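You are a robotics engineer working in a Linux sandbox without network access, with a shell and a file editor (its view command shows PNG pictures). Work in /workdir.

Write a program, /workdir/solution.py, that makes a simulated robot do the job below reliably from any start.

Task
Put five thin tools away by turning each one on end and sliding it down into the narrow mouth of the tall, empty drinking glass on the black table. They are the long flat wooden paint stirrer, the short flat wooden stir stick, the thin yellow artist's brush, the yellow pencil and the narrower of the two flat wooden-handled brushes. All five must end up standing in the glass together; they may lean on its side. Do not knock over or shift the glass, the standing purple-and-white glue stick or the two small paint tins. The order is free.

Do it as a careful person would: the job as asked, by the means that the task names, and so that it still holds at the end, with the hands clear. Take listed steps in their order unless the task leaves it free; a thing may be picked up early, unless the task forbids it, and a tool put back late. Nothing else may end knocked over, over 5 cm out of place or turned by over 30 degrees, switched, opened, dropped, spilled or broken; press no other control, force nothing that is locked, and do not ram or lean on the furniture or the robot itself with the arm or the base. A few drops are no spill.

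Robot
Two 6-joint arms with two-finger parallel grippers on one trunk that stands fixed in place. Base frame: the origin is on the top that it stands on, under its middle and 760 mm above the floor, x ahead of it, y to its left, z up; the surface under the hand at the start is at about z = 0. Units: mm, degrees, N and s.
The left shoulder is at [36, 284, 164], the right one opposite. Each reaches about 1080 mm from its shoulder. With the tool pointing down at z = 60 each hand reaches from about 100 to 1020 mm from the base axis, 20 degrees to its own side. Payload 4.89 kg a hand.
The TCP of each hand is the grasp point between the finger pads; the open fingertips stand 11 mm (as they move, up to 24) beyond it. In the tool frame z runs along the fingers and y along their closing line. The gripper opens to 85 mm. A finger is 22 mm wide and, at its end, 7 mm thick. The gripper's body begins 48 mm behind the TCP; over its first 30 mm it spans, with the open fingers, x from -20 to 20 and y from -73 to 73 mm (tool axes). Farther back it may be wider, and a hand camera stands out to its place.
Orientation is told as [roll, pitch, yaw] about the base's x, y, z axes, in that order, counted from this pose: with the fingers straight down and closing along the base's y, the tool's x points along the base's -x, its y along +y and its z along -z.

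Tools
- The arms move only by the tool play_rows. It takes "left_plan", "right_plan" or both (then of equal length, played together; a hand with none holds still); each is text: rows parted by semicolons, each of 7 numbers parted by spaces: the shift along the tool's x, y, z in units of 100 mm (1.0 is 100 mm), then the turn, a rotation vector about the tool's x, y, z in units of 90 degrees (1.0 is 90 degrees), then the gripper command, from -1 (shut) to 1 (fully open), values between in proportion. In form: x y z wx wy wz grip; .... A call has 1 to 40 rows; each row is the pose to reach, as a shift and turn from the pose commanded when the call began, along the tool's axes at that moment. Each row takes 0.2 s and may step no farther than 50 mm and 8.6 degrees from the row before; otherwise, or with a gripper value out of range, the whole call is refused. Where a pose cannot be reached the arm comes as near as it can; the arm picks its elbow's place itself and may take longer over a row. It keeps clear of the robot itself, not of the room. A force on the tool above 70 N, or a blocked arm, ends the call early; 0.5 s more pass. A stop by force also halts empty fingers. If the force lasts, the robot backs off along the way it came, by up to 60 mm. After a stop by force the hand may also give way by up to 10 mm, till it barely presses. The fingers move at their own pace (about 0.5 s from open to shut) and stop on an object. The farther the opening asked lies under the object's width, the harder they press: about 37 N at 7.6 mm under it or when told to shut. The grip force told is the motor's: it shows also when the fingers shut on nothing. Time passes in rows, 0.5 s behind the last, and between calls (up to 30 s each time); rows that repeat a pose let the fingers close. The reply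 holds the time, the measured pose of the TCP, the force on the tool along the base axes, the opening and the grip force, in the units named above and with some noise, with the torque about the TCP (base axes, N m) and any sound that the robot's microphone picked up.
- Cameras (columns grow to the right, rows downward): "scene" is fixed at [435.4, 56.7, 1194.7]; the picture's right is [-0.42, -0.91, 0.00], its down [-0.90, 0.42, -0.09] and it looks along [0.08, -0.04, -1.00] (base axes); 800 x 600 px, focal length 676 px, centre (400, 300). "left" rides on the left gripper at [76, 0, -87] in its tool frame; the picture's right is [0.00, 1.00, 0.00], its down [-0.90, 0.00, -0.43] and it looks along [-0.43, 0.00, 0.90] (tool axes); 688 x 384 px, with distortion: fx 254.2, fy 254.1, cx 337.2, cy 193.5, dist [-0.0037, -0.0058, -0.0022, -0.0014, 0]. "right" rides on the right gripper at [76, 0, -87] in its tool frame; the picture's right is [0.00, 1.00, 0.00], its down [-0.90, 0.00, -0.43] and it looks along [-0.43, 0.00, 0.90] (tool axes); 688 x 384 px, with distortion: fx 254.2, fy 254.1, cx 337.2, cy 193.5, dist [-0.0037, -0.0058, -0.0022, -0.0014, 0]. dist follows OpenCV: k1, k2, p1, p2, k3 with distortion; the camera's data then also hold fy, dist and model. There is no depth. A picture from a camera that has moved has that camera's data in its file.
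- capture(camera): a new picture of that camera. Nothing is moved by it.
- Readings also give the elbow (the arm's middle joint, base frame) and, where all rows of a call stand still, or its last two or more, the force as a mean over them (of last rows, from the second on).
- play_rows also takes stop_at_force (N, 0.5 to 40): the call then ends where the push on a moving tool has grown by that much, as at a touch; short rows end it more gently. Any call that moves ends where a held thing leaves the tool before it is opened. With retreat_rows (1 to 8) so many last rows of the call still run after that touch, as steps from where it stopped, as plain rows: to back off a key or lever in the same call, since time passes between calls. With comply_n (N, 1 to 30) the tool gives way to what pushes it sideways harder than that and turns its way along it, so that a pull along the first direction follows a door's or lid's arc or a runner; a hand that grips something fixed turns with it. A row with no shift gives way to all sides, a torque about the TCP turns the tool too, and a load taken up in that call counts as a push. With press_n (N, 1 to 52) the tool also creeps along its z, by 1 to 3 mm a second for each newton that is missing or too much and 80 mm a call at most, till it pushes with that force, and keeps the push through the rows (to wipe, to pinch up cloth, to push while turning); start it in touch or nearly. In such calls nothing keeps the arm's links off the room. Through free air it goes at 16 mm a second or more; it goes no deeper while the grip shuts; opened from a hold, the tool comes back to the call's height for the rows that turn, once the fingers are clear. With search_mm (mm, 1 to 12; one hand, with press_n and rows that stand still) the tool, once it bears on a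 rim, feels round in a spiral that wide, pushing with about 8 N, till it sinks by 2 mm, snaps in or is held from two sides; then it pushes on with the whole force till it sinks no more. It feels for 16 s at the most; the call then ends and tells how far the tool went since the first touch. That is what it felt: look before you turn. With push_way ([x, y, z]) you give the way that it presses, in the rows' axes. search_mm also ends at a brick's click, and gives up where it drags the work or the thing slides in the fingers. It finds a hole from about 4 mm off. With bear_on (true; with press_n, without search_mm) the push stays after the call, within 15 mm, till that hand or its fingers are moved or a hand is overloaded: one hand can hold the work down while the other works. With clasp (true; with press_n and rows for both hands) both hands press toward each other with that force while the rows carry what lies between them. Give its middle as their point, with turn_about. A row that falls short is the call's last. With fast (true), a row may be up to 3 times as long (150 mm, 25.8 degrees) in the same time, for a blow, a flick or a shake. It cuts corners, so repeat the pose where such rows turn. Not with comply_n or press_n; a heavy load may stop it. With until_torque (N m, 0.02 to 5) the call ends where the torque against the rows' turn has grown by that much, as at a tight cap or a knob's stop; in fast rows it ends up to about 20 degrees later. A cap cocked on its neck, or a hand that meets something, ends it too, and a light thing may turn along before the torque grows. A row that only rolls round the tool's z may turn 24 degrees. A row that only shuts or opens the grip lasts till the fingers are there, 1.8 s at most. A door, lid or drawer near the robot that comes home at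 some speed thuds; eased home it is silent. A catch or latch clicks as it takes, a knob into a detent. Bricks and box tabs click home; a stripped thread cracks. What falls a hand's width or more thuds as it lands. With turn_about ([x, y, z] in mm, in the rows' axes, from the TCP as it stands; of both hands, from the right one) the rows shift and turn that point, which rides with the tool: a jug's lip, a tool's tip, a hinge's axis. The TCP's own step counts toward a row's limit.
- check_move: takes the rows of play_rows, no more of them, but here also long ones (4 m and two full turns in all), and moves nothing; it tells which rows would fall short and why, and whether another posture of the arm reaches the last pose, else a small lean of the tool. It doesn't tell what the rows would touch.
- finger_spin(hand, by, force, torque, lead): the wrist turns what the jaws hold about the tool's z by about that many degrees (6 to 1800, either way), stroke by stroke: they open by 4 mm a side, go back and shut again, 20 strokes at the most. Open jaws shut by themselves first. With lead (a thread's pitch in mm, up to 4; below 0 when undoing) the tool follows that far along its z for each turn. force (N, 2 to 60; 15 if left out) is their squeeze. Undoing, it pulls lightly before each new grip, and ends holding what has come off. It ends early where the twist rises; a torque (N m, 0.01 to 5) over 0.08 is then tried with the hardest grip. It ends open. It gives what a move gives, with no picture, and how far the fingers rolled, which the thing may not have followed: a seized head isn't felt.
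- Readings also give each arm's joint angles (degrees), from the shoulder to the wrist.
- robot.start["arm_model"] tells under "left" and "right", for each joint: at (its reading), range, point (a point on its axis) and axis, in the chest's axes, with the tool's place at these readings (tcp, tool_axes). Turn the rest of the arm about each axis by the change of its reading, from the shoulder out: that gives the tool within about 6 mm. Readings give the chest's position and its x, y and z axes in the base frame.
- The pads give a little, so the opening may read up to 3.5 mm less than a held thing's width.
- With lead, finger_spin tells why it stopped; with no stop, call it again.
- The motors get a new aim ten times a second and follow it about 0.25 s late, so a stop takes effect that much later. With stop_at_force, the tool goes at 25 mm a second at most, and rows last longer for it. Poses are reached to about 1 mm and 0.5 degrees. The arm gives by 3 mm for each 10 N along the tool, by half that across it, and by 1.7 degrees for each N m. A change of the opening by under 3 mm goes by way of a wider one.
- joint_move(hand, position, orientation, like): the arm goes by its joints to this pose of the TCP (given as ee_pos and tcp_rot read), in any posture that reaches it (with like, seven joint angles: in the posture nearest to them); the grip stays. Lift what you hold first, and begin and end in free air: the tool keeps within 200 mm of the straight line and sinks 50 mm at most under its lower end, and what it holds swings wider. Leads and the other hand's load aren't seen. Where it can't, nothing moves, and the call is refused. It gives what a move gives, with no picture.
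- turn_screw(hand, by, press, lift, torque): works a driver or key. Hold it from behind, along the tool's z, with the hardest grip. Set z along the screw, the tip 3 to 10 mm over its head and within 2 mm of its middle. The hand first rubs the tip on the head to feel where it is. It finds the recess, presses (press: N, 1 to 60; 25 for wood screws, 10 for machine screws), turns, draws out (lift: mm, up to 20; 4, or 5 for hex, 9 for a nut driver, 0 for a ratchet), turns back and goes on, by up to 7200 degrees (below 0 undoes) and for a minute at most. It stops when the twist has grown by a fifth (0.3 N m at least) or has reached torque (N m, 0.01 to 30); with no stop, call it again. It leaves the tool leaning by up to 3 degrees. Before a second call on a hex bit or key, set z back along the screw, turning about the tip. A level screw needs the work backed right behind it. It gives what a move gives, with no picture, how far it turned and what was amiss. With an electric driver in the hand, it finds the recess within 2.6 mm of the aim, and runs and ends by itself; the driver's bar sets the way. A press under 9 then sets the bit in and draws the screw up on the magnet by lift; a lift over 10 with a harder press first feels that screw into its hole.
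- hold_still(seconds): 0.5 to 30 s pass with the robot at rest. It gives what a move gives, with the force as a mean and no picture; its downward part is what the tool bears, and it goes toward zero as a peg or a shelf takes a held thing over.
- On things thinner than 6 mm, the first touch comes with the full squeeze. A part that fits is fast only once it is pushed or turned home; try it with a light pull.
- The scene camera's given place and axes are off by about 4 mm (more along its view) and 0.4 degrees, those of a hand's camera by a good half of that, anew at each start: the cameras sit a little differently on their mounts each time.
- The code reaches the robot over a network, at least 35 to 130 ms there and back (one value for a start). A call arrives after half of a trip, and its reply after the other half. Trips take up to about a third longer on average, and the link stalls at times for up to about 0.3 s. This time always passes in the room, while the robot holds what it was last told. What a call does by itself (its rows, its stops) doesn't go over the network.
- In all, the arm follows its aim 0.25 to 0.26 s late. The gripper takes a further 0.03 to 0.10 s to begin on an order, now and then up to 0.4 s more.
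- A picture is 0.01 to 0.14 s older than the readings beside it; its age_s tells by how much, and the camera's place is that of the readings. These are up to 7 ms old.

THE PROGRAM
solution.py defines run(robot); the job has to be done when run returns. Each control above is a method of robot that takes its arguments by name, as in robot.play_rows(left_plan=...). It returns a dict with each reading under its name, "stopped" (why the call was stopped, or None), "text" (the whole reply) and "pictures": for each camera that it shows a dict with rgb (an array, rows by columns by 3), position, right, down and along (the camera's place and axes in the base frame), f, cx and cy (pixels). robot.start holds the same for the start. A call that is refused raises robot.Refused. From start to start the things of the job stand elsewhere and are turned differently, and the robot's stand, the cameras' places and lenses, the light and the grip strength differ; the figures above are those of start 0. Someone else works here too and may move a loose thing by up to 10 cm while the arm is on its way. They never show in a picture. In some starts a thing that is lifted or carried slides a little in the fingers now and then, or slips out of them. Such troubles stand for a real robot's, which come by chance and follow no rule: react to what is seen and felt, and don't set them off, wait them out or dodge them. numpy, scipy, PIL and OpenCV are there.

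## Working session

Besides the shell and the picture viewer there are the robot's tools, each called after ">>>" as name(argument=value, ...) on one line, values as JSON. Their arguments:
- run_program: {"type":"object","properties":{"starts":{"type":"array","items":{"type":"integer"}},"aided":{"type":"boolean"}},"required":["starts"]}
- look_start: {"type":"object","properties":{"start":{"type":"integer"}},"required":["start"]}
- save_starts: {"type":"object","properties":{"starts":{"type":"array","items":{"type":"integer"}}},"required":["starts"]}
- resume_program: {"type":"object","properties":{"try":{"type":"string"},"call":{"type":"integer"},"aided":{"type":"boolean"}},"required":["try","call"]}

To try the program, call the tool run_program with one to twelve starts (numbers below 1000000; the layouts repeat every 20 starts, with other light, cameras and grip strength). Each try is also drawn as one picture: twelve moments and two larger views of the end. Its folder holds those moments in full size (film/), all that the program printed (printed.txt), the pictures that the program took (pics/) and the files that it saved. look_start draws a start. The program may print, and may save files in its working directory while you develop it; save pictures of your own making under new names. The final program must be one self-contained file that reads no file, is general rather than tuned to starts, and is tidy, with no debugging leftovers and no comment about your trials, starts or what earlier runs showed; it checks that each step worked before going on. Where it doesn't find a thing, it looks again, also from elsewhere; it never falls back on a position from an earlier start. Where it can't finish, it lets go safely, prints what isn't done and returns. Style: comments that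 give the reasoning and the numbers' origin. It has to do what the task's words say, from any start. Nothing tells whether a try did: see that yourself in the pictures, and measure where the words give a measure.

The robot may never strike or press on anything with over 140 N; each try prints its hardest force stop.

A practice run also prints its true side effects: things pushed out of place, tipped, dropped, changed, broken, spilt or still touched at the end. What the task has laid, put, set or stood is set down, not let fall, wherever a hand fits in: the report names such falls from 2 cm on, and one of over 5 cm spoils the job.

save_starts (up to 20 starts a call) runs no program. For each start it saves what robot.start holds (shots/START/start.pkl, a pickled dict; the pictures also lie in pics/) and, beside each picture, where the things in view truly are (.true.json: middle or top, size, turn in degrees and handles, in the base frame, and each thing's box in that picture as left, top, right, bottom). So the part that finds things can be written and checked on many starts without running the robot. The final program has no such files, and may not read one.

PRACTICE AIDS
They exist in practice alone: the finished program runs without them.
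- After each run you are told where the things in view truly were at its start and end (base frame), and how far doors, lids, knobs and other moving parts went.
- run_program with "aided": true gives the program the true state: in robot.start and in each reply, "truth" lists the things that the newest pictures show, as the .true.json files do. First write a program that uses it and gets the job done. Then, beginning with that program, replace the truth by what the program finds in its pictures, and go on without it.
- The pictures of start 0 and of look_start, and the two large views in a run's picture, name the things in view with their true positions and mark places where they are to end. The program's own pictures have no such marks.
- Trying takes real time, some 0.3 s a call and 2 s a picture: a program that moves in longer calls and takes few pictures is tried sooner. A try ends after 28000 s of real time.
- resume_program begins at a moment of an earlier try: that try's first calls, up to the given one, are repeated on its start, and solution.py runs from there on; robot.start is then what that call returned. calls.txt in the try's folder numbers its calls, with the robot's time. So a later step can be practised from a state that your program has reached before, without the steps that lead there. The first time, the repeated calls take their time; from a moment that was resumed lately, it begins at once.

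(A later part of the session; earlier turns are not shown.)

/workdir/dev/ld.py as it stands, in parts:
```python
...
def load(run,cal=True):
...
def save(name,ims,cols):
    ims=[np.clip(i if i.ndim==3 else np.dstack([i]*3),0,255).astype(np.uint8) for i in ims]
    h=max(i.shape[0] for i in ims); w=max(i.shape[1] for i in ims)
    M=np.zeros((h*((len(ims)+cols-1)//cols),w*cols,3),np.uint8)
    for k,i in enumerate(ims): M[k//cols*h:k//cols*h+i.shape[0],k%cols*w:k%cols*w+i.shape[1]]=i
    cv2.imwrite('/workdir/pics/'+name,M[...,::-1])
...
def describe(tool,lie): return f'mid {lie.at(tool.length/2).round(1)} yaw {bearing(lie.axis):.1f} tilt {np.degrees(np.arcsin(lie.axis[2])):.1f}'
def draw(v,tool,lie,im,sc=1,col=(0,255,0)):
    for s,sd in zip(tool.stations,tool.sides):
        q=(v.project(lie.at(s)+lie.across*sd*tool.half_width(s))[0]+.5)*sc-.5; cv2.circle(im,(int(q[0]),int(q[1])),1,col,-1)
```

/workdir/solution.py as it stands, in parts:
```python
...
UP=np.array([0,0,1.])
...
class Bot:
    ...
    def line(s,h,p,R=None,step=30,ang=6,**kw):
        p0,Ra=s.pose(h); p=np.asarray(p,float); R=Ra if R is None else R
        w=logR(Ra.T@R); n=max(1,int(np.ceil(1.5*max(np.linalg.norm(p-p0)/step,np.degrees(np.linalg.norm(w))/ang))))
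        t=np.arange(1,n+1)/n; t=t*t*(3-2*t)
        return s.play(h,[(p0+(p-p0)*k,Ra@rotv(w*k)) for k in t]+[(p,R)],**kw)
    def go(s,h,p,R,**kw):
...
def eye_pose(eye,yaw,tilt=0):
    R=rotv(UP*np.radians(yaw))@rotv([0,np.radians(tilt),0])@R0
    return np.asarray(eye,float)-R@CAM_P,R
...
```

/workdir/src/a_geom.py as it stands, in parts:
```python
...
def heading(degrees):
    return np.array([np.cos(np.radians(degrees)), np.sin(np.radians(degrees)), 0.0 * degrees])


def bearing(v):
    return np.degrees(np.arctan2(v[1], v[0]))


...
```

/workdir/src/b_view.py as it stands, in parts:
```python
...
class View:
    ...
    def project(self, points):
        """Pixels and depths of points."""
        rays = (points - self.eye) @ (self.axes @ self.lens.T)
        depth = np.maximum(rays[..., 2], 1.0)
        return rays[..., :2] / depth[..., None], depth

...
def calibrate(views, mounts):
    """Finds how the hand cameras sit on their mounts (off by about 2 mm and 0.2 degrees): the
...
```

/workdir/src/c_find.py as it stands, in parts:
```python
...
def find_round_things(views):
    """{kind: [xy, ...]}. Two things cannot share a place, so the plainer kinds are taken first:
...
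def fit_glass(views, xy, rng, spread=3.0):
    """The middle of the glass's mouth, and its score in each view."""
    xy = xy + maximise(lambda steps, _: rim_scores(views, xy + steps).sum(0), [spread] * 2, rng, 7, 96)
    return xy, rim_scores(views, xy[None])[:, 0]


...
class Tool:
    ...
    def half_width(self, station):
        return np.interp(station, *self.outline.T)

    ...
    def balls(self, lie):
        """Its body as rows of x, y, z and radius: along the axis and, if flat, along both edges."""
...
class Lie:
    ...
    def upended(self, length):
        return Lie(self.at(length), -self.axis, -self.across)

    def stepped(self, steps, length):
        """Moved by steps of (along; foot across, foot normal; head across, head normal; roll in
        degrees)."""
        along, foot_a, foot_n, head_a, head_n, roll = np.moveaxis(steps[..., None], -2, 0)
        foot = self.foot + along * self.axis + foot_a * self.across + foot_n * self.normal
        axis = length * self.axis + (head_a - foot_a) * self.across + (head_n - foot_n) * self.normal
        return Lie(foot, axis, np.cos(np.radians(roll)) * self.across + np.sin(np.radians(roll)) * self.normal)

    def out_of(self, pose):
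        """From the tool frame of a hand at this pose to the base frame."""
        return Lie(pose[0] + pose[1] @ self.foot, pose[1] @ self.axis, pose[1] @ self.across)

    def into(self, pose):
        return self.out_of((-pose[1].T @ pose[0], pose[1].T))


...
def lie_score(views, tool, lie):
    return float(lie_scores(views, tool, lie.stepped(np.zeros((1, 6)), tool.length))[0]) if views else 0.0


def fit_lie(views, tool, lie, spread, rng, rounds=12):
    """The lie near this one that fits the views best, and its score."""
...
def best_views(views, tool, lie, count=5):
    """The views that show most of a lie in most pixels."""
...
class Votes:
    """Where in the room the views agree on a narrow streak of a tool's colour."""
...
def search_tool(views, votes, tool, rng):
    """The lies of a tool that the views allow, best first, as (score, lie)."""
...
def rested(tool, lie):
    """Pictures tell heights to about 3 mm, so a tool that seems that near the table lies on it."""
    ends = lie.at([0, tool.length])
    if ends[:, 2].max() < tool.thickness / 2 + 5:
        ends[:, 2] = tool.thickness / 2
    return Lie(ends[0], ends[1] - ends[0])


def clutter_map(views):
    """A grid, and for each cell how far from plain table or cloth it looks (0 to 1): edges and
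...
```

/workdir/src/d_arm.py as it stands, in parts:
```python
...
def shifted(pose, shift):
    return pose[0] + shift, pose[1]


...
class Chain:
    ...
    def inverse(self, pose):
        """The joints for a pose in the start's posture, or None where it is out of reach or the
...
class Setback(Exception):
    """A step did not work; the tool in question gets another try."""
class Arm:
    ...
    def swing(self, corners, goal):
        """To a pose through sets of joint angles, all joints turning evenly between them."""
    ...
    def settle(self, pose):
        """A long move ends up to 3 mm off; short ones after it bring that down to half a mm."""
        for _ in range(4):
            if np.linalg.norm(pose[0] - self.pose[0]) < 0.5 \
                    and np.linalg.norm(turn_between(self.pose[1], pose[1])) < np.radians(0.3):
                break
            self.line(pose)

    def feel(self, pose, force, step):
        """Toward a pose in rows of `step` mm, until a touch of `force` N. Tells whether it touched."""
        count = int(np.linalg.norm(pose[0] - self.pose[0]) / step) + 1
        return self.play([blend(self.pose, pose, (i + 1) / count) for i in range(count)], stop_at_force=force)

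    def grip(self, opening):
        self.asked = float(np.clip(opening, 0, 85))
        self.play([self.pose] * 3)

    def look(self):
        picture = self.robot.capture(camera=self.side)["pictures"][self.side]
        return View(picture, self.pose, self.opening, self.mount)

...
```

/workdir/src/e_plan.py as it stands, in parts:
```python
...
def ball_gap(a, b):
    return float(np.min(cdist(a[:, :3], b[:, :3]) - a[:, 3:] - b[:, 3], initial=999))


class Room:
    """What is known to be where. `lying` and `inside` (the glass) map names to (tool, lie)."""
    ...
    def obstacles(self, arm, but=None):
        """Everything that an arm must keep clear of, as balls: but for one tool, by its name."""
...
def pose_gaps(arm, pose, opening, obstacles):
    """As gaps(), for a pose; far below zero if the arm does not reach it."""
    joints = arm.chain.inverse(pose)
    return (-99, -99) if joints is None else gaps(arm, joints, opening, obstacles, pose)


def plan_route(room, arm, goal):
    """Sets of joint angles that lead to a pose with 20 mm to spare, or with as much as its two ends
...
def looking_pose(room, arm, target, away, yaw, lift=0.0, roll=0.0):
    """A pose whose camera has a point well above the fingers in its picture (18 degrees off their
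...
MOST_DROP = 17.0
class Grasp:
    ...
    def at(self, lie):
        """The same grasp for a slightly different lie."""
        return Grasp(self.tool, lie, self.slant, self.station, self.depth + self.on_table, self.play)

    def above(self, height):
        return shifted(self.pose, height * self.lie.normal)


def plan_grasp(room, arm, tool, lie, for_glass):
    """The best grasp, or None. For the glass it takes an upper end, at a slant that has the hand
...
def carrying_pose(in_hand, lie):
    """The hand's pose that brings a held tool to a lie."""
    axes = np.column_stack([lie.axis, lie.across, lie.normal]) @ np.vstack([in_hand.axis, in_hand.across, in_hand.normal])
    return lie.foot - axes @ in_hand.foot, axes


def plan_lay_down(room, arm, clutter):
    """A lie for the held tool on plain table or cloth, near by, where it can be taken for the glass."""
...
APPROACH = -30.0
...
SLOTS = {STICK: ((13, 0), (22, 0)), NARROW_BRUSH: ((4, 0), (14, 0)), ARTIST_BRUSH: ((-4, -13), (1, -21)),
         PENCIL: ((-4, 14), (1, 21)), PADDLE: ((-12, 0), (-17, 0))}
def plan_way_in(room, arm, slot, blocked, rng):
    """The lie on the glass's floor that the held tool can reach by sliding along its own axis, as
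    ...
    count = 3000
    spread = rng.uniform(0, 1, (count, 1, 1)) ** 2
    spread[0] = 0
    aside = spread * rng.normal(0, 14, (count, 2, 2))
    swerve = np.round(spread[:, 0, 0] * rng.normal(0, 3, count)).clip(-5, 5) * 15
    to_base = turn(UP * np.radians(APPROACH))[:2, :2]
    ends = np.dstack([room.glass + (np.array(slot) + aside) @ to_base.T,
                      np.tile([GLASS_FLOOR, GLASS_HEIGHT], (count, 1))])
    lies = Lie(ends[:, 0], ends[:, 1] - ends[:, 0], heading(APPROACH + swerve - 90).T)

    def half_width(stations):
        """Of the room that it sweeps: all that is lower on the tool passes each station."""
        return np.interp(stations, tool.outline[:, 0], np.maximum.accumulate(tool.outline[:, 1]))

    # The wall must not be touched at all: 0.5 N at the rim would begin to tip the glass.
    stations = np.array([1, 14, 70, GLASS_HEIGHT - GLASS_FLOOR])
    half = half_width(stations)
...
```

```bash
cd /workdir && sed -i 's/heading(APPROACH + swerve - 90).T/heading(APPROACH + swerve + 90).T/' src/e_plan.py && cat > src/f_job.py <<'E'
# ---------------------------------------------------------------- the job

# Where each camera looks over the table from, as (eye, yaw, lift). Together they see all that the
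# left arm reaches from several sides, and the fingers stay above everything on the table.
SURVEY = {"right": [((250, -200, 380), 0, 0), ((420, -330, 400), 90, 0), ((680, -250, 400), 70, 10),
                    ((400, -50, 380), -80, -10), ((330, -130, 330), 10, -25)],
          "left": [((400, 330, 400), 0, 0), ((650, 330, 400), 10, 0), ((800, 330, 380), -90, 0),
                   ((720, 80, 380), -10, 10), ((620, 160, 400), -90, -10), ((560, 0, 400), 70, 0),
                   ((420, 80, 400), 0, 0), ((300, -80, 380), -30, -10)]}
PARKED = {"left": np.array([330.0, 470.0, 400.0]), "right": np.array([330.0, -470.0, 400.0])}

# A tool's true lie scores 0.4 to 0.7; what merely resembles it scores up to 0.27.
FOUND = 0.32


class Job:
    """The left hand takes the tools. The right one lends its camera, to see from the side how a
    tool sits in the fingers and how it stands in the glass."""

    def __init__(self, robot):
        self.robot = robot
        self.hand, self.watcher = Arm(robot, "left"), Arm(robot, "right")
        self.room = Room([self.hand, self.watcher])
        self.rng = np.random.default_rng(0)
        self.views, self.clutter, self.surveys = [], None, 0

    # ------------------------------------------------------------ moving and looking

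    def travel(self, arm, goal):
        arm.swing(plan_route(self.room, arm, goal), goal)

    def park(self, arm):
        if np.linalg.norm(arm.pose[0] - PARKED[arm.side]) > 20:
            self.travel(arm, (PARKED[arm.side], HAND_DOWN))

    def look_at(self, arm, target, away, yaw, lift=0.0, roll=0.0):
        if not arm.held:
            arm.asked = 85.0
        self.travel(arm, looking_pose(self.room, arm, target, away, yaw, lift, roll))
        return arm.look()

    def survey(self):
        """Looks the whole table over, from other places each time, and finds all there is on it."""
        room, views = self.room, []
        aside = heading(120.0 * self.surveys) * 50 * (self.surveys > 0)
        self.surveys += 1
        for arm, other in ((self.watcher, self.hand), (self.hand, self.watcher)):
            self.park(other)
            arm.asked = 85.0
            for eye, yaw, lift in SURVEY[arm.side]:
                pose = arm.eye_pose(eye + aside, yaw, lift)
                for rise in (0, 80):
                    if min(pose_gaps(arm, shifted(pose, rise * UP), 85, room.obstacles(arm))) > 25:
                        self.travel(arm, shifted(pose, rise * UP))
                        views.append(arm.look())
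                        break
        self.views = views
        matched = calibrate(views, [self.hand.mount, self.watcher.mount])
        LOG('calibrated', matched, self.hand.mount.error, self.watcher.mount.error)  #D
        self.clutter = clutter_map(views)
        room.round = find_round_things(views)
        LOG('round', room.round)  #D
        if room.glass is None:
            self.find_glass(room.round["glass"])
        votes, room.lying = Votes(views), {}
        for tool in (*SLOTS, WIDE_BRUSH):
            if tool.name not in room.inside:
                self.spot(tool, views, votes)

    def spot(self, tool, views, votes):
        """Notes where a tool lies, if the views show it anywhere that no other tool is."""
        for score, lie in search_tool(views, votes, tool, self.rng):
            points = np.c_[lie.at(np.linspace(0, tool.length, 9)), np.zeros(9)]
            taken = any(np.median([ball_gap(point[None], other.balls(its_lie)) for point in points]) < 4
                        for other, its_lie in {**self.room.lying, **self.room.inside}.values())
            LOG('spot', tool.name, round(score, 2), taken, DESC(tool, lie))  #D
            if score > FOUND and not taken:
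                self.room.lying[tool.name] = tool, rested(tool, lie)
                return

    def search(self, tool, near):
        """For a tool that is not where it was: first round that place, then over the whole table."""
        self.room.lying.pop(tool.name, None)
        self.park(self.watcher)
        target = np.r_[near[:2], 20]
        views = [self.look_at(self.hand, target, 330, yaw, lift, roll)
                 for yaw, lift, roll in ((0, 12, 0), (0, -15, 25), (0, -15, -25), (-80, -5, 0))]
        self.spot(tool, views, Votes(views))
        for _ in range(2):
            if tool.name not in self.room.lying:
                self.survey()
        if tool.name not in self.room.lying:
            raise Setback("it is nowhere to be seen")

    def find_glass(self, places):
        """Checks the places that may be the glass from close by."""
        for xy in places[:3]:
            self.room.glass = xy
            views = [self.look_at(self.hand, np.r_[xy, GLASS_HEIGHT], 190, yaw, lift, roll)
                     for yaw, lift, roll in ((0, 5, 0), (0, -18, 25), (0, -18, -25))]
            xy, scores = fit_glass(views, xy, self.rng)
            LOG('glass', xy, scores)  #D
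            if scores.mean() > 0.2:
                self.room.glass = xy
                return
        self.room.glass = None

    # ------------------------------------------------------------ taking a tool

    def examine(self, tool):
        """Two close views from either side of where a tool was last seen. Tells them, once they
        show it, and brings its lie and those of its neighbours up to date."""
        room = self.room
        for _ in range(4):
            if tool.name not in room.lying:
                self.search(tool, self.hand.pose[0])
            lie = room.lying[tool.name][1]
            grasp = self.choose_grasp(tool, lie)[0]
            middle = lie.at(tool.length / 2)
            views = [self.look_at(self.hand, middle, 120 + 0.55 * tool.length, bearing(grasp.lie.axis), -12, roll)
                     for roll in (-27, 27)]
            neighbours = [other for other, its_lie in room.lying.values()
                          if other is not tool and ball_gap(other.balls(its_lie), tool.balls(lie)) < 30]
            if neighbours:      # a finger has only 2 or 3 mm to spare between them
                calibrate(self.views + views, [self.hand.mount, self.watcher.mount])
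                LOG('calibrated', self.hand.mount.error, self.watcher.mount.error)  #D
            for each in [tool] + neighbours:
                seen, score = fit_lie(views, each, room.lying[each.name][1], [3, 2, 3, 2, 3, 0], self.rng)
                LOG('close', each.name, round(score, 2), DESC(each, seen))  #D
                if score > FOUND:
                    room.lying[each.name] = each, rested(each, seen)
                elif each is tool:
                    self.search(tool, middle)
                    break
            else:
                return views
        raise Setback("it does not stay where it was seen")

    def choose_grasp(self, tool, lie):
        """A grasp, and whether it serves for the glass."""
        for for_glass in (True, False):
            grasp = plan_grasp(self.room, self.hand, tool, lie, for_glass)
            if grasp:
                return grasp, for_glass
        raise Setback("the fingers find no room to take it")

    def take(self, tool):
        """Picks a tool up. Tells whether it is held in a way that serves for the glass."""
        hand, room = self.hand, self.room
        self.park(self.watcher)
        for _ in range(3):
            views = self.examine(tool)
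            grasp, for_glass = self.choose_grasp(tool, room.lying[tool.name][1])
            LOG('grasp', for_glass, grasp.tool is tool, grasp.slant, grasp.station, round(grasp.depth, 1), grasp.play, 'cover', round(grasp.cover, 1), 'drop', round(grasp.drop, 1), pose_gaps(hand, grasp.pose, grasp.opening, room.obstacles(hand, but=tool.name)))  #D
            hand.asked = grasp.opening
            self.travel(hand, grasp.above(40))
            hand.line(grasp.above(22))
            # A last look, since things get moved while the arm is on its way.
            view = hand.look()
            lie, score = fit_lie([view], grasp.tool, grasp.lie, [4, 1.5, 0, 1.5, 0, 0], self.rng)
            ends = [0, tool.length]
            LOG('last look', round(score, 2), round(lie_score([view], grasp.tool, grasp.lie), 2), (lie.at(ends) - grasp.lie.at(ends)).ravel())  #D
            if score > 0.8 * FOUND and np.linalg.norm(lie.at(ends) - grasp.lie.at(ends), axis=1).max() < 5:
                break
            hand.line(grasp.above(60))
        else:
            raise Setback("it does not stay where it was seen")
        lie = fit_lie(views + [view], grasp.tool, grasp.lie, [1.5, 0.7, 1.5, 0.7, 1.5, 0], self.rng)[0]
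        LOG('final lie', DESC(grasp.tool, lie))  #D
        grasp = grasp.at(rested(grasp.tool, lie))

        hand.line(grasp.above(grasp.depth + 8))
        hand.settle(grasp.above(grasp.depth + 8))
        # Where the tool lies on the table, the fingertips find the table by touch.
        touched = hand.feel(grasp.above(-2.5 * grasp.on_table), force=2.5, step=1.0)
        early = (hand.pose[0] - grasp.pose[0]) @ grasp.lie.normal
        LOG('down', touched, (hand.pose[0] - grasp.pose[0]) @ np.column_stack([grasp.lie.axis, grasp.lie.across, grasp.lie.normal]), hand.force)  #D
        if early > 2.5:
            hand.line(grasp.above(40))
            raise Setback("the fingers met something on the way down")
        if touched:
            hand.line(shifted(hand.pose, 0.5 * grasp.lie.normal))
        hand.grip(0)
        LOG('shut', hand.opening, grasp.width, hand.force)  #D
        if abs(hand.opening - grasp.width) > 3.5:
            hand.grip(grasp.opening)
            hand.line(grasp.above(40))
            raise Setback("the fingers did not close on it")
        in_hand = grasp.lie.into(hand.pose)
        # Closing has brought it midway between the fingers.
        axis = in_hand.axis * [1, 0, 1]
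        hand.held = grasp.tool, Lie(in_hand.foot * [1, 0, 1], axis, np.array([0, np.sign(in_hand.across[1]), 0]))
        del room.lying[tool.name]
        lifted = shifted(hand.pose, 25 * grasp.lie.normal)
        hand.line(lifted, shifted(lifted, 25 * UP))
        self.check_hold()
        return for_glass

    def check_hold(self):
        """Empty fingers shut to 0; the thinnest tool is 2 mm thick."""
        if self.hand.held and self.hand.opening < 1:
            raise Setback("it slipped out of the fingers")

    def lay_down(self):
        """Lays the held tool flat on a free place."""
        hand = self.hand
        tool, in_hand = hand.held
        self.park(self.watcher)
        lie = plan_lay_down(self.room, hand, self.clutter)
        LOG('lay down', DESC(tool, lie))  #D
        pose = carrying_pose(in_hand, lie)
        self.travel(hand, shifted(pose, 45 * UP))
        hand.line(shifted(pose, 14 * UP))
        self.check_hold()
        touched = hand.feel(shifted(pose, -3 * UP), force=2.5, step=1.5)
        LOG('laid', touched, hand.pose[0] - pose[0], hand.force)  #D
        if touched:
            hand.line(shifted(hand.pose, 1.0 * UP))
        self.let_go(12)
        self.room.lying[tool.name] = (tool, lie) if tool in SLOTS else (tool.upended, lie.upended(tool.length))
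        hand.line(shifted(hand.pose, 50 * UP))

    def let_go(self, wider):
        self.hand.held = None
        self.hand.grip(self.hand.opening + wider)

    # ------------------------------------------------------------ the glass

    def watch(self):
        """The right camera's view of the glass and of what hangs over it, square to the hand."""
        return self.look_at(self.watcher, np.r_[self.room.glass, 130], 350, APPROACH + 90, 28)

    def measure_hold(self):
        """Finds how the tool sits in the fingers, where it may have slid or swung."""
        hand = self.hand
        views = [self.watch(), hand.look()]
        self.check_hold()
        tool, in_hand = hand.held
        expected = in_hand.out_of(hand.pose)
        for spread in ([3, 1.5, 4, 0.7, 1.5, 0], [10, 2, 15, 1, 4, 0], [20, 3, 40, 1, 10, 0]):
            lie, score = fit_lie(views, tool, expected, spread, self.rng)
            LOG('in hand', round(score, 2), [round(lie_score([v], tool, lie), 2) for v in views], ((lie.at([0, tool.length]) - expected.at([0, tool.length])) @ np.column_stack([expected.axis, expected.across, expected.normal])).ravel(), DESC(tool, lie))  #D
            if score > FOUND:
                break
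        else:
            raise Setback("it is not seen in the fingers")
        hand.held = tool, lie.into(hand.pose)
        xy, scores = fit_glass(views[:1], self.room.glass, self.rng)
        LOG('glass seen', xy - self.room.glass, scores)  #D

    def stand_in_glass(self, slot):
        """Turns the held tool on end over the glass, slides it down to the floor and lets go."""
        hand, room = self.hand, self.room
        blocked = []
        # The foot comes in from above all that stands in the glass.
        rise = max([GLASS_HEIGHT] + [lie.at(tool.length)[2] for tool, lie in room.inside.values()]) - GLASS_FLOOR
        lie, drop = plan_way_in(room, hand, slot, blocked, self.rng)
        self.travel(hand, shifted(carrying_pose(hand.held[1], lie), (rise + 25) * lie.axis))
        for _ in range(4):
            self.measure_hold()
            tool, in_hand = hand.held
            lie, drop = plan_way_in(room, hand, slot, blocked, self.rng)
            pose = carrying_pose(in_hand, lie)
            entry = shifted(pose, (rise + 12) * lie.axis)
            hand.line(entry)
            hand.settle(entry)
            # Long rows for most of the way, short ones for a gentle touch of the floor.
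            touched = hand.feel(shifted(pose, (drop + 10) * lie.axis), force=2.0, step=7) \
                or hand.feel(shifted(pose, (drop or -2) * lie.axis), force=2.0, step=1.2)
            self.check_hold()
            reached = in_hand.out_of(hand.pose)
            LOG('inserted', touched, reached.foot - lie.foot, hand.force, DESC(tool, reached))  #D
            if reached.foot[2] < GLASS_FLOOR + MOST_DROP + 2:
                break
            blocked.append(lie)
            hand.line(shifted(hand.pose, (rise + 25 + GLASS_FLOOR - reached.foot[2]) * lie.axis))
        else:
            raise Setback("its way into the glass is blocked")
        self.let_go(7)
        room.inside[tool.name] = tool, Lie(np.r_[reached.foot[:2], GLASS_FLOOR], reached.axis, reached.across)
        hand.line(shifted(hand.pose, -55 * hand.pose[1][:, 2]))

    def look_into_glass(self):
        """Finds how the tools stand in the glass."""
        room = self.room
        mouth = np.r_[room.glass, 110]
        views = [self.look_at(self.hand, mouth, 250, APPROACH, 22), self.watch(),
                 self.look_at(self.hand, mouth, 250, APPROACH, -5, -35)]
        xy, scores = fit_glass(views, room.glass, self.rng)
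        LOG('glass after', xy - room.glass, scores)  #D
        for name, (tool, lie) in room.inside.items():
            seen, score = fit_lie(views, tool, lie, [1, 3, 3, 6, 6, 10 * tool.flat], self.rng)
            LOG('standing', name, round(score, 2), round(lie_score(views, tool, lie), 2), DESC(tool, seen))  #D
            if score > 0.2:
                room.inside[name] = tool, seen

    # ------------------------------------------------------------ all of it

    def put_away(self, tool):
        if not self.take(tool):
            self.lay_down()
            if not self.take(tool):
                raise Setback("it cannot be held by its end")
        self.stand_in_glass(SLOTS[tool])
        self.look_into_glass()

    def recover(self):
        """After a setback: nothing stays in the hand."""
        hand = self.hand
        if hand.held and hand.opening >= 1:
            self.lay_down()
        hand.held = None

    def do(self):
        for _ in range(3):
            if self.room.glass is None:
                self.survey()
        if self.room.glass is None:
            raise Setback("the glass is nowhere to be seen")
        for tool in list(SLOTS) * 2:
            for _ in range(3):
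                if tool.name not in self.room.inside:
                    try:
                        LOG('=====', tool.name)  #D
                        self.put_away(tool)
                    except (Setback, self.robot.Refused) as setback:
                        print(f"{tool.name}: {setback}")
                        LOG('SETBACK', setback)  #D
                        self.recover()


def run(robot):
    job = Job(robot)
    try:
        job.do()
        for arm in job.room.arms:
            job.park(arm)
    except (Setback, robot.Refused) as setback:
        print(f"stopped: {setback}")
    left = [tool.name for tool in SLOTS if tool.name not in job.room.inside]
    print("not in the glass: " + ", ".join(left) if left else "all five tools stand in the glass")
E
cat > dev/foot.py <<'E'


# ======== development wrapper
import pickle, time, sys, traceback
np.set_printoptions(suppress=True, precision=2, linewidth=250)
_S = {'t': 0, 'truth': {}, 'n': 0, 'f': None, 'state': None, 'job': None}
_TN = {'stir stick': 'wooden stir stick', 'paint stirrer': 'wooden paint paddle', 'pencil': 'pencil', "artist's brush": 'yellow artist brush', 'narrow brush': 'narrow chip brush'}
def LOG(*a):
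    if _S['f'] is None: _S['f'] = open('log.txt', 'w')
    print('%6.1f' % _S['t'], *a, file=_S['f'], flush=True)
def DESC(tool, lie):
    t = _S['truth'].get(_TN.get(tool.name))
    s = f'mid {lie.at(tool.length/2).round(1)} yaw {bearing(lie.axis):.1f} tilt {np.degrees(np.arcsin(lie.axis[2])):.1f}'
    return s + (f"  || true {t['centre']} {t['yaw']} {t['tilt']}" if t else '')
class _Robot:
    def __init__(s, r):
        s.r = r; s.Refused = r.Refused; s.start = r.start; _S['state'] = r.start; s.note(r.start)
    def note(s, rep):
        for t in rep.get('truth', []) or []:
            if 'size' not in t or 'cap' in t['name']: continue
            o = _S['truth'].get(t['name'])
            if o is None or np.abs(np.array(o['centre']) - t['centre']).max() > 1.5:
                LOG('      TRUE', t['name'], t['centre'], t['yaw'], t['tilt'], t['foot_top_z'])
                _S['truth'][t['name']] = t
    def play_rows(s, **k):
        try: rep = s.r.play_rows(**k)
        except s.Refused as e:
            LOG('REFUSED', e); raise
        _S['t'] = rep['t']; _S['state'] = rep
        h = 'left' if 'left_plan' in k else 'right'
        fr = sys._getframe(1); names = []
        while fr and fr.f_code.co_name not in ('do', 'run', '_run'): names.append(fr.f_code.co_name); fr = fr.f_back
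        _S['n'] += 1
        snd = [l for l in rep['text'].split('\n') if 'sound' in l or 'heard' in l]
        LOG('   .', _S['n'], h[0], '<'.join(n for n in names if n not in ('play', 'follow', 'put_away')), k[h + '_plan'].count(';') + 1, rep[h + '_ee_pos'], rep[h + '_tcp_rot'], rep[h + '_opening'], rep[h + '_ft_force'], (rep['stopped'] or '')[:110], *snd)
        s.note(rep); return rep
    def capture(s, camera):
        rep = s.r.capture(camera=camera); _S['n'] += 1
        fr = sys._getframe(2)
        while fr.f_code.co_name in ('look_at', '<listcomp>', 'watch'): fr = fr.f_back
        j = _S['job']
        pk = lambda d: {n: (t in SLOTS or t is WIDE_BRUSH, l.foot, l.axis, l.across) for n, (t, l) in d.items()}
        know = dict(glass=j.room.glass, inside=pk(j.room.inside), lying=pk(j.room.lying), held=pk({j.hand.held[0].name: j.hand.held}) if j.hand.held else {}, mounts=[j.hand.mount.error, j.watcher.mount.error])
        st = {k: v for k, v in _S['state'].items() if k not in ('pictures', 'truth')}
        pickle.dump(dict(rep, state=st, know=know), open(f"{_S['n']:03d}_{fr.f_code.co_name}.pkl", 'wb'))
        s.note(rep); return rep
_init = Job.__init__
def _new_init(self, robot):
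    _init(self, robot); _S['job'] = self
Job.__init__ = _new_init
_run = run
def run(robot):
    t0 = time.time()
    try: _run(_Robot(robot))
    except Exception:
        LOG(traceback.format_exc()); print(traceback.format_exc()[-600:])
    LOG('real', time.time() - t0, 'cpu', time.process_time())
E
cat > build.py <<'E'
import glob,sys,re
s=''.join(open(f).read() for f in sorted(glob.glob('/workdir/src/[a-f]_*.py')))
if len(sys.argv)>1 and sys.argv[1]=='final':
    s=''.join(l for l in s.splitlines(True) if not l.rstrip().endswith('#D'))
else:
    s+=open('/workdir/dev/foot.py').read()
    for extra in sys.argv[1:]: s+=open(extra).read()
compile(s,'solution.py','exec')
open('/workdir/solution.py','w').write(s); print(len(s.splitlines()),'lines')
E
sed -i 's/^TN=/LOG=print\nDESC=lambda t,l: describe(t,l)\nTN=/; s/\[a-e\]/[a-f]/' dev/ld.py; python3 build.py
cat > /tmp/t3.py <<'E'
exec(open('/workdir/dev/ld.py').read())
class FakeRobot:
    class Refused(Exception): pass
for run,sn in [('004_start1',1),('004_start3',3),('004_start5',5),('004_start8',8)]:
    r=FakeRobot(); r.start=pickle.load(open(f'/workdir/shots/{sn}/start.pkl','rb'))
    job=Job(r); room=job.room
    job.watcher.pose=(PARKED['right'],HAND_DOWN); job.watcher.joints=job.watcher.chain.inverse(job.watcher.pose)
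    V=[v for v in load('runs/'+run) if 'survey' in v.tag]
    try: room.round,ly=pickle.load(open(f'/tmp/{run}.pk','rb')); room.lying={t.name:(t,Lie(*ly[t.name])) for t in (*SLOTS,WIDE_BRUSH) if t.name in ly}
    except FileNotFoundError:
        room.round=find_round_things(V); votes=Votes(V)
        for t in (*SLOTS,WIDE_BRUSH): job.spot(t,V,votes)
        pickle.dump((room.round,{n:(l.foot,l.axis) for n,(t,l) in room.lying.items()}),open(f'/tmp/{run}.pk','wb'))
    room.glass=room.round['glass'][0]; clutter=clutter_map(V); hand=job.hand
    print(run,room.glass,len(room.obstacles(hand)))
    def goto(p):
        t=time.time(); c=plan_route(room,hand,p); hand.pose=p; hand.joints=c[-1]; print('    route',len(c),np.degrees(c[-1]).round(),round(time.time()-t,2))
    for tool in SLOTS:
      for k in range(2):
        t=time.time(); g,fg=job.choose_grasp(tool,room.lying[tool.name][1])
        print(' ',tool.name,fg,g.tool is tool,g.slant,g.station,round(g.depth,1),g.play,'cover',round(g.cover,1),'drop',round(g.drop,1),np.array(pose_gaps(hand,g.pose,g.opening,room.obstacles(hand,but=tool.name))),round(time.time()-t,2))
        hand.asked=hand.opening=85
        for roll in(-27,27): goto(looking_pose(room,hand,g.lie.at(tool.length/2),120+.55*tool.length,bearing(g.lie.axis),-12,roll))
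        hand.asked=g.opening; goto(g.above(40)); hand.opening=g.width; hand.asked=0
        hand.held=g.tool,g.lie.into(g.pose); del room.lying[tool.name]
        hand.pose=g.above(50); hand.joints=hand.chain.inverse(hand.pose)
        if fg: break
        t=time.time(); lie=plan_lay_down(room,hand,clutter); print('    lay',describe(tool,lie),round(time.time()-t,2))
        goto(shifted(carrying_pose(hand.held[1],lie),45*UP)); room.lying[tool.name]=(tool,lie) if g.tool is tool else (tool,lie.upended(tool.length)); hand.held=None
      t=time.time(); lie,drop=plan_way_in(room,hand,SLOTS[tool],[],job.rng); print('    t',round(time.time()-t,2))
      rise=max([150]+[l.at(t.length)[2] for t,l in room.inside.values()])-14
      goto(shifted(carrying_pose(hand.held[1],lie),(rise+25)*lie.axis))
      print('    watch',looking_pose(room,job.watcher,np.r_[room.glass,130],350,APPROACH+90,28)[0])
      room.inside[tool.name]=hand.held[0],lie; hand.held=None
E
python3 /tmp/t3.py 2>&1 | head -150
```

```text
1444 lines
spot stir stick 0.69 False mid [829.9  50.   74. ] yaw -90.2 tilt 0.3
spot narrow brush 0.45 False mid [ 381.8 -188.    48.1] yaw -5.5 tilt 25.5
spot artist's brush 0.56 False mid [ 375.3 -163.9   42.3] yaw 0.6 tilt 28.6
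spot pencil 0.6 False mid [707.4 257.9   7.4] yaw -159.0 tilt -0.2
spot paint stirrer 0.62 False mid [500.1 229.8  74.2] yaw 90.2 tilt 0.1
004_start1 [582.  86.] 4081
  stir stick True False 62 150.0 10 6 cover 13.1 drop 8.4 [20.98 50.44] 0.2
    route 1 [ 13.  34.  85. 148.  84. 102.] 0.16
    route 1 [  5.  57.  33.  79.  63. 135.] 0.12
    route 1 [  3.  46.  62. 109.  62.  93.] 0.1
way in 0.0 ab [[13.   -0.  ]
 [21.98 -0.  ]] drop 8.7 az -30
    t 0.03
    route 2 [ 16.   4. 120. 181.  78.  -8.] 0.53
    watch [509.89 -38.89 331.36]
  narrow brush False True 75 98 3.5 1.8 cover 22.8 drop 62.3 [ 2.36 25.82] 7.2
    route 2 [ 33.  18.  97. 117.  61.  25.] 0.26
    route 1 [53. 42. 55. 83. 95. 49.] 0.18
    route 1 [ 56.  29.  93. 129.  98.  50.] 0.13
    lay mid [328.  -12.    3.5] yaw 74.5 tilt 0.0 0.64
    route 1 [ 36.  11. 126. 142.  76. 112.] 0.2
  narrow brush True True 69 161 3.0 6 cover 14.9 drop 0.0 [125.77  20.81] 0.13
    route 1 [ 43.  -2. 145. 172.  91. 115.] 0.07
    route 1 [ 29.  21.  99.  96.  72. 102.] 0.15
    route 1 [ 25.   6. 133. 143.  69. 100.] 0.12
way in 0.0 ab [[ 4.    0.  ]
 [13.97 -0.  ]] drop 0.0 az -30
    t 0.06
    route 2 [ 15.   3. 123. 189.  76.  -7.] 0.97
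    watch [509.89 -38.89 331.36]
  artist's brush True True 76 170 6 6 cover 19.2 drop 0.0 [ 4.26 16.6 ] 0.46
    route 2 [ 33.  19. 105. 129.  61.  32.] 0.39
    route 3 [53. 56. 33. 60. 96. 58.] 0.4
    route 2 [ 52.  28.  91. 128. 101.  51.] 0.22
way in 0.0 ab [[ -4.   -13.  ]
 [  0.99 -20.98]] drop 0.0 az -30
    t 0.1
    route 2 [ 20.   1. 123. 198.  81.  -6.] 0.44
    watch [495.5  -63.83 359.1 ]
  pencil True False 76 164.0 3.4 6 cover 14.5 drop 0.0 [80.28 22.47] 0.15
    route 1 [-13.  31.  89. 111.  62.   3.] 0.2
    route 1 [ 10.  54.  45.  73. 106.  38.] 0.14
    route 1 [-1. 45. 65. 97. 85. 19.] 0.09
way in 0.0 ab [[-4.   14.  ]
 [ 0.99 20.99]] drop 0.0 az -30
    t 0.07
    route 1 [  8.  -0. 125. 198.  68.  -4.] 0.23
    watch [509.89 -38.89 331.36]
  paint stirrer True True 62 242 6 6 cover 13.0 drop 0.0 [37.7  51.06] 0.12
    route 1 [ -5. -27. 142. 140.  76.  86.] 0.22
    route 1 [-2. 20. 84. 77. 79. 88.] 0.13
    route 1 [-23.  -0. 124. 113.  64.  64.] 0.1
way in 0.0 ab [[-12.   0.]
 [-17.   0.]] drop 0.0 az -30
    t 0.09
    route 1 [ 12. -14. 116. 166.  74.  -8.] 0.28
    watch [509.89 -38.89 331.36]
spot stir stick 0.7 False mid [829.5  -0.4  73.7] yaw 89.9 tilt -0.0
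spot narrow brush 0.43 False mid [ 381.9 -237.5   47.6] yaw -5.9 tilt 25.7
spot artist's brush 0.55 False mid [ 375.  -213.6   42.5] yaw 0.8 tilt 28.3
spot pencil 0.61 False mid [762.9 187.3   5.9] yaw -87.9 tilt 0.5
spot paint stirrer 0.65 False mid [499.9 180.   74.1] yaw 90.1 tilt 0.0
spot wide brush 0.24 True mid [505.3 150.9  74.4] yaw 88.5 tilt -1.1
spot wide brush 0.22 True mid [494.4 208.4  73.6] yaw -91.0 tilt -0.4
004_start3 [600. 174.] 4081
  stir stick True True 69 150 10 6 cover 13.3 drop 9.5 [18.79 20.39] 0.14
    route 1 [ 18.  37.  81. 146.  86. 106.] 0.16
    route 1 [  8.  61.  27.  78.  62. 139.] 0.16
    route 1 [  9.  49.  55. 107.  69. 100.] 0.09
way in 0.0 ab [[13.   -0.  ]
 [21.98 -0.  ]] drop 10.0 az -30
    t 0.03
    route 1 [  2.   3. 127. 192.  64. -13.] 0.32
    watch [527.89  49.11 331.36]
  narrow brush False True 75 98 3.5 1.8 cover 22.8 drop 62.3 [ 1.86 25.22] 6.82
    route 1 [ 37.  23.  90. 117.  61.  29.] 0.16
    route 1 [55. 51. 40. 76. 94. 50.] 0.12
    route 1 [ 58.  34.  84. 125.  98.  52.] 0.11
    lay mid [346.  -66.    3.5] yaw 74.1 tilt 0.0 0.71
    route 3 [ 40.  18. 117. 141.  76. 115.] 0.43
  narrow brush True True 69 161 3.0 6 cover 14.9 drop 0.0 [106.11  20.81] 0.14
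    route 1 [ 47.   6. 137. 172.  93. 118.] 0.09
    route 1 [ 32.  27.  90.  94.  71. 105.] 0.15
    route 1 [ 30.  13. 126. 144.  70. 105.] 0.13
way in 0.0 ab [[ 4.    0.  ]
 [13.97 -0.  ]] drop 0.0 az -30
    t 0.06
    route 1 [  1.  -2. 127. 187.  64. -13.] 0.41
    watch [527.89  49.11 331.36]
  artist's brush True True 76 162 3.5 6 cover 14.9 drop 0.0 [ 4.16 22.05] 0.4
    route 2 [ 37.  24.  99. 129.  61.  37.] 0.28
    route 2 [54. 46. 50. 82. 93. 55.] 0.13
    route 1 [ 55.  33.  83. 124. 102.  55.] 0.1
way in 0.0 ab [[ -4.   -13.  ]
 [  0.99 -20.98]] drop 0.0 az -30
    t 0.08
    route 2 [  4.  -4. 130. 198.  66. -11.] 0.31
    watch [513.5   24.17 359.1 ]
  pencil True False 76 164.0 3.4 6 cover 14.5 drop 0.0 [51.82 22.47] 0.12
    route 1 [  8.  19.  87. 120.  86. 100.] 0.21
    route 1 [ 1. 63. 27. 63. 77. 92.] 0.17
    route 1 [ -3.  37.  84. 121.  76.  89.] 0.14
way in 0.0 ab [[-4.   14.  ]
 [ 0.99 20.99]] drop 0.0 az -30
    t 0.07
    route 2 [ -7.  -3. 128. 195.  54.  -9.] 0.43
    watch [527.89  49.11 331.36]
  paint stirrer True True 62 242 6 6 cover 13.0 drop 0.0 [37.43 50.67] 0.14
    route 1 [  6. -22. 140. 146.  81.  95.] 0.21
    route 1 [ 3. 25. 66. 65. 77. 93.] 0.2
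    route 1 [-17.  -0. 125. 117.  63.  71.] 0.17
way in 0.0 ab [[-12.   0.]
 [-17.   0.]] drop 0.0 az -30
    t 0.07
    route 1 [ -4. -19. 119. 160.  60. -16.] 0.27
    watch [527.89  49.11 331.36]
spot stir stick 0.7 False mid [779.8 100.3  73.8] yaw 89.8 tilt -0.5
spot narrow brush 0.45 False mid [ 331.4 -138.2   49.5] yaw -6.0 tilt 25.8
spot artist's brush 0.52 False mid [ 324.9 -113.4   40.9] yaw 0.1 tilt 28.1
spot pencil 0.62 False mid [782.7 171.9   6.5] yaw 9.9 tilt 0.4
spot paint stirrer 0.62 False mid [449.9 280.   74.1] yaw 90.1 tilt 0.5
spot wide brush 0.22 False mid [455.  251.3  81.1] yaw 89.6 tilt 3.5
004_start5 [564. 266.] 3975
  stir stick True True 62 150 10 6 cover 13.1 drop 8.4 [21.13 50.39] 0.19
    route 1 [ 10.  26.  98. 153.  82.  99.] 0.22
    route 1 [10. 54. 33. 75. 82. 99.] 0.21
    route 1 [ -1.  38.  76. 113.  62.  89.] 0.14
way in 0.0 ab [[13.   -0.  ]
 [21.98 -0.  ]] drop 8.7 az -30
    t 0.04
    route 1 [-13. -11. 132. 171.  55. -26.] 0.44
    watch [491.89 141.11 331.36]
  narrow brush True True 76 161 3.5 1.8 cover 18.9 drop 0.0 [ 2.58 16.01] 1.69
    route 1 [ 32.   9. 108. 117.  61.  23.] 0.19
    route 2 [56. 48. 47. 66. 97. 54.] 0.27
    route 1 [ 53.  22.  99. 129.  99.  47.] 0.2
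way in 0.1 ab [[ 4.    0.  ]
 [13.97 -0.  ]] drop 0.0 az -30
    t 4.51
    route 3 [-18.  -8. 138. 194.  45. -19.] 0.49
    watch [491.89 141.11 331.36]
  artist's brush True True 76 166 3.5 6 cover 14.9 drop 0.0 [ 3.85 20.22] 0.54
    route 2 [ 32.  10. 116. 130.  61.  30.] 0.33
    route 3 [53. 43. 57. 71. 96. 58.] 0.28
    route 2 [ 53.  20. 104. 132. 101.  52.] 0.15
way in 0.0 ab [[ -4.   -13.  ]
 [  0.99 -20.98]] drop 0.0 az -30
    t 0.06
    route 2 [-15. -17. 138. 189.  48. -19.] 0.3
    watch [477.5  116.17 359.1 ]
```

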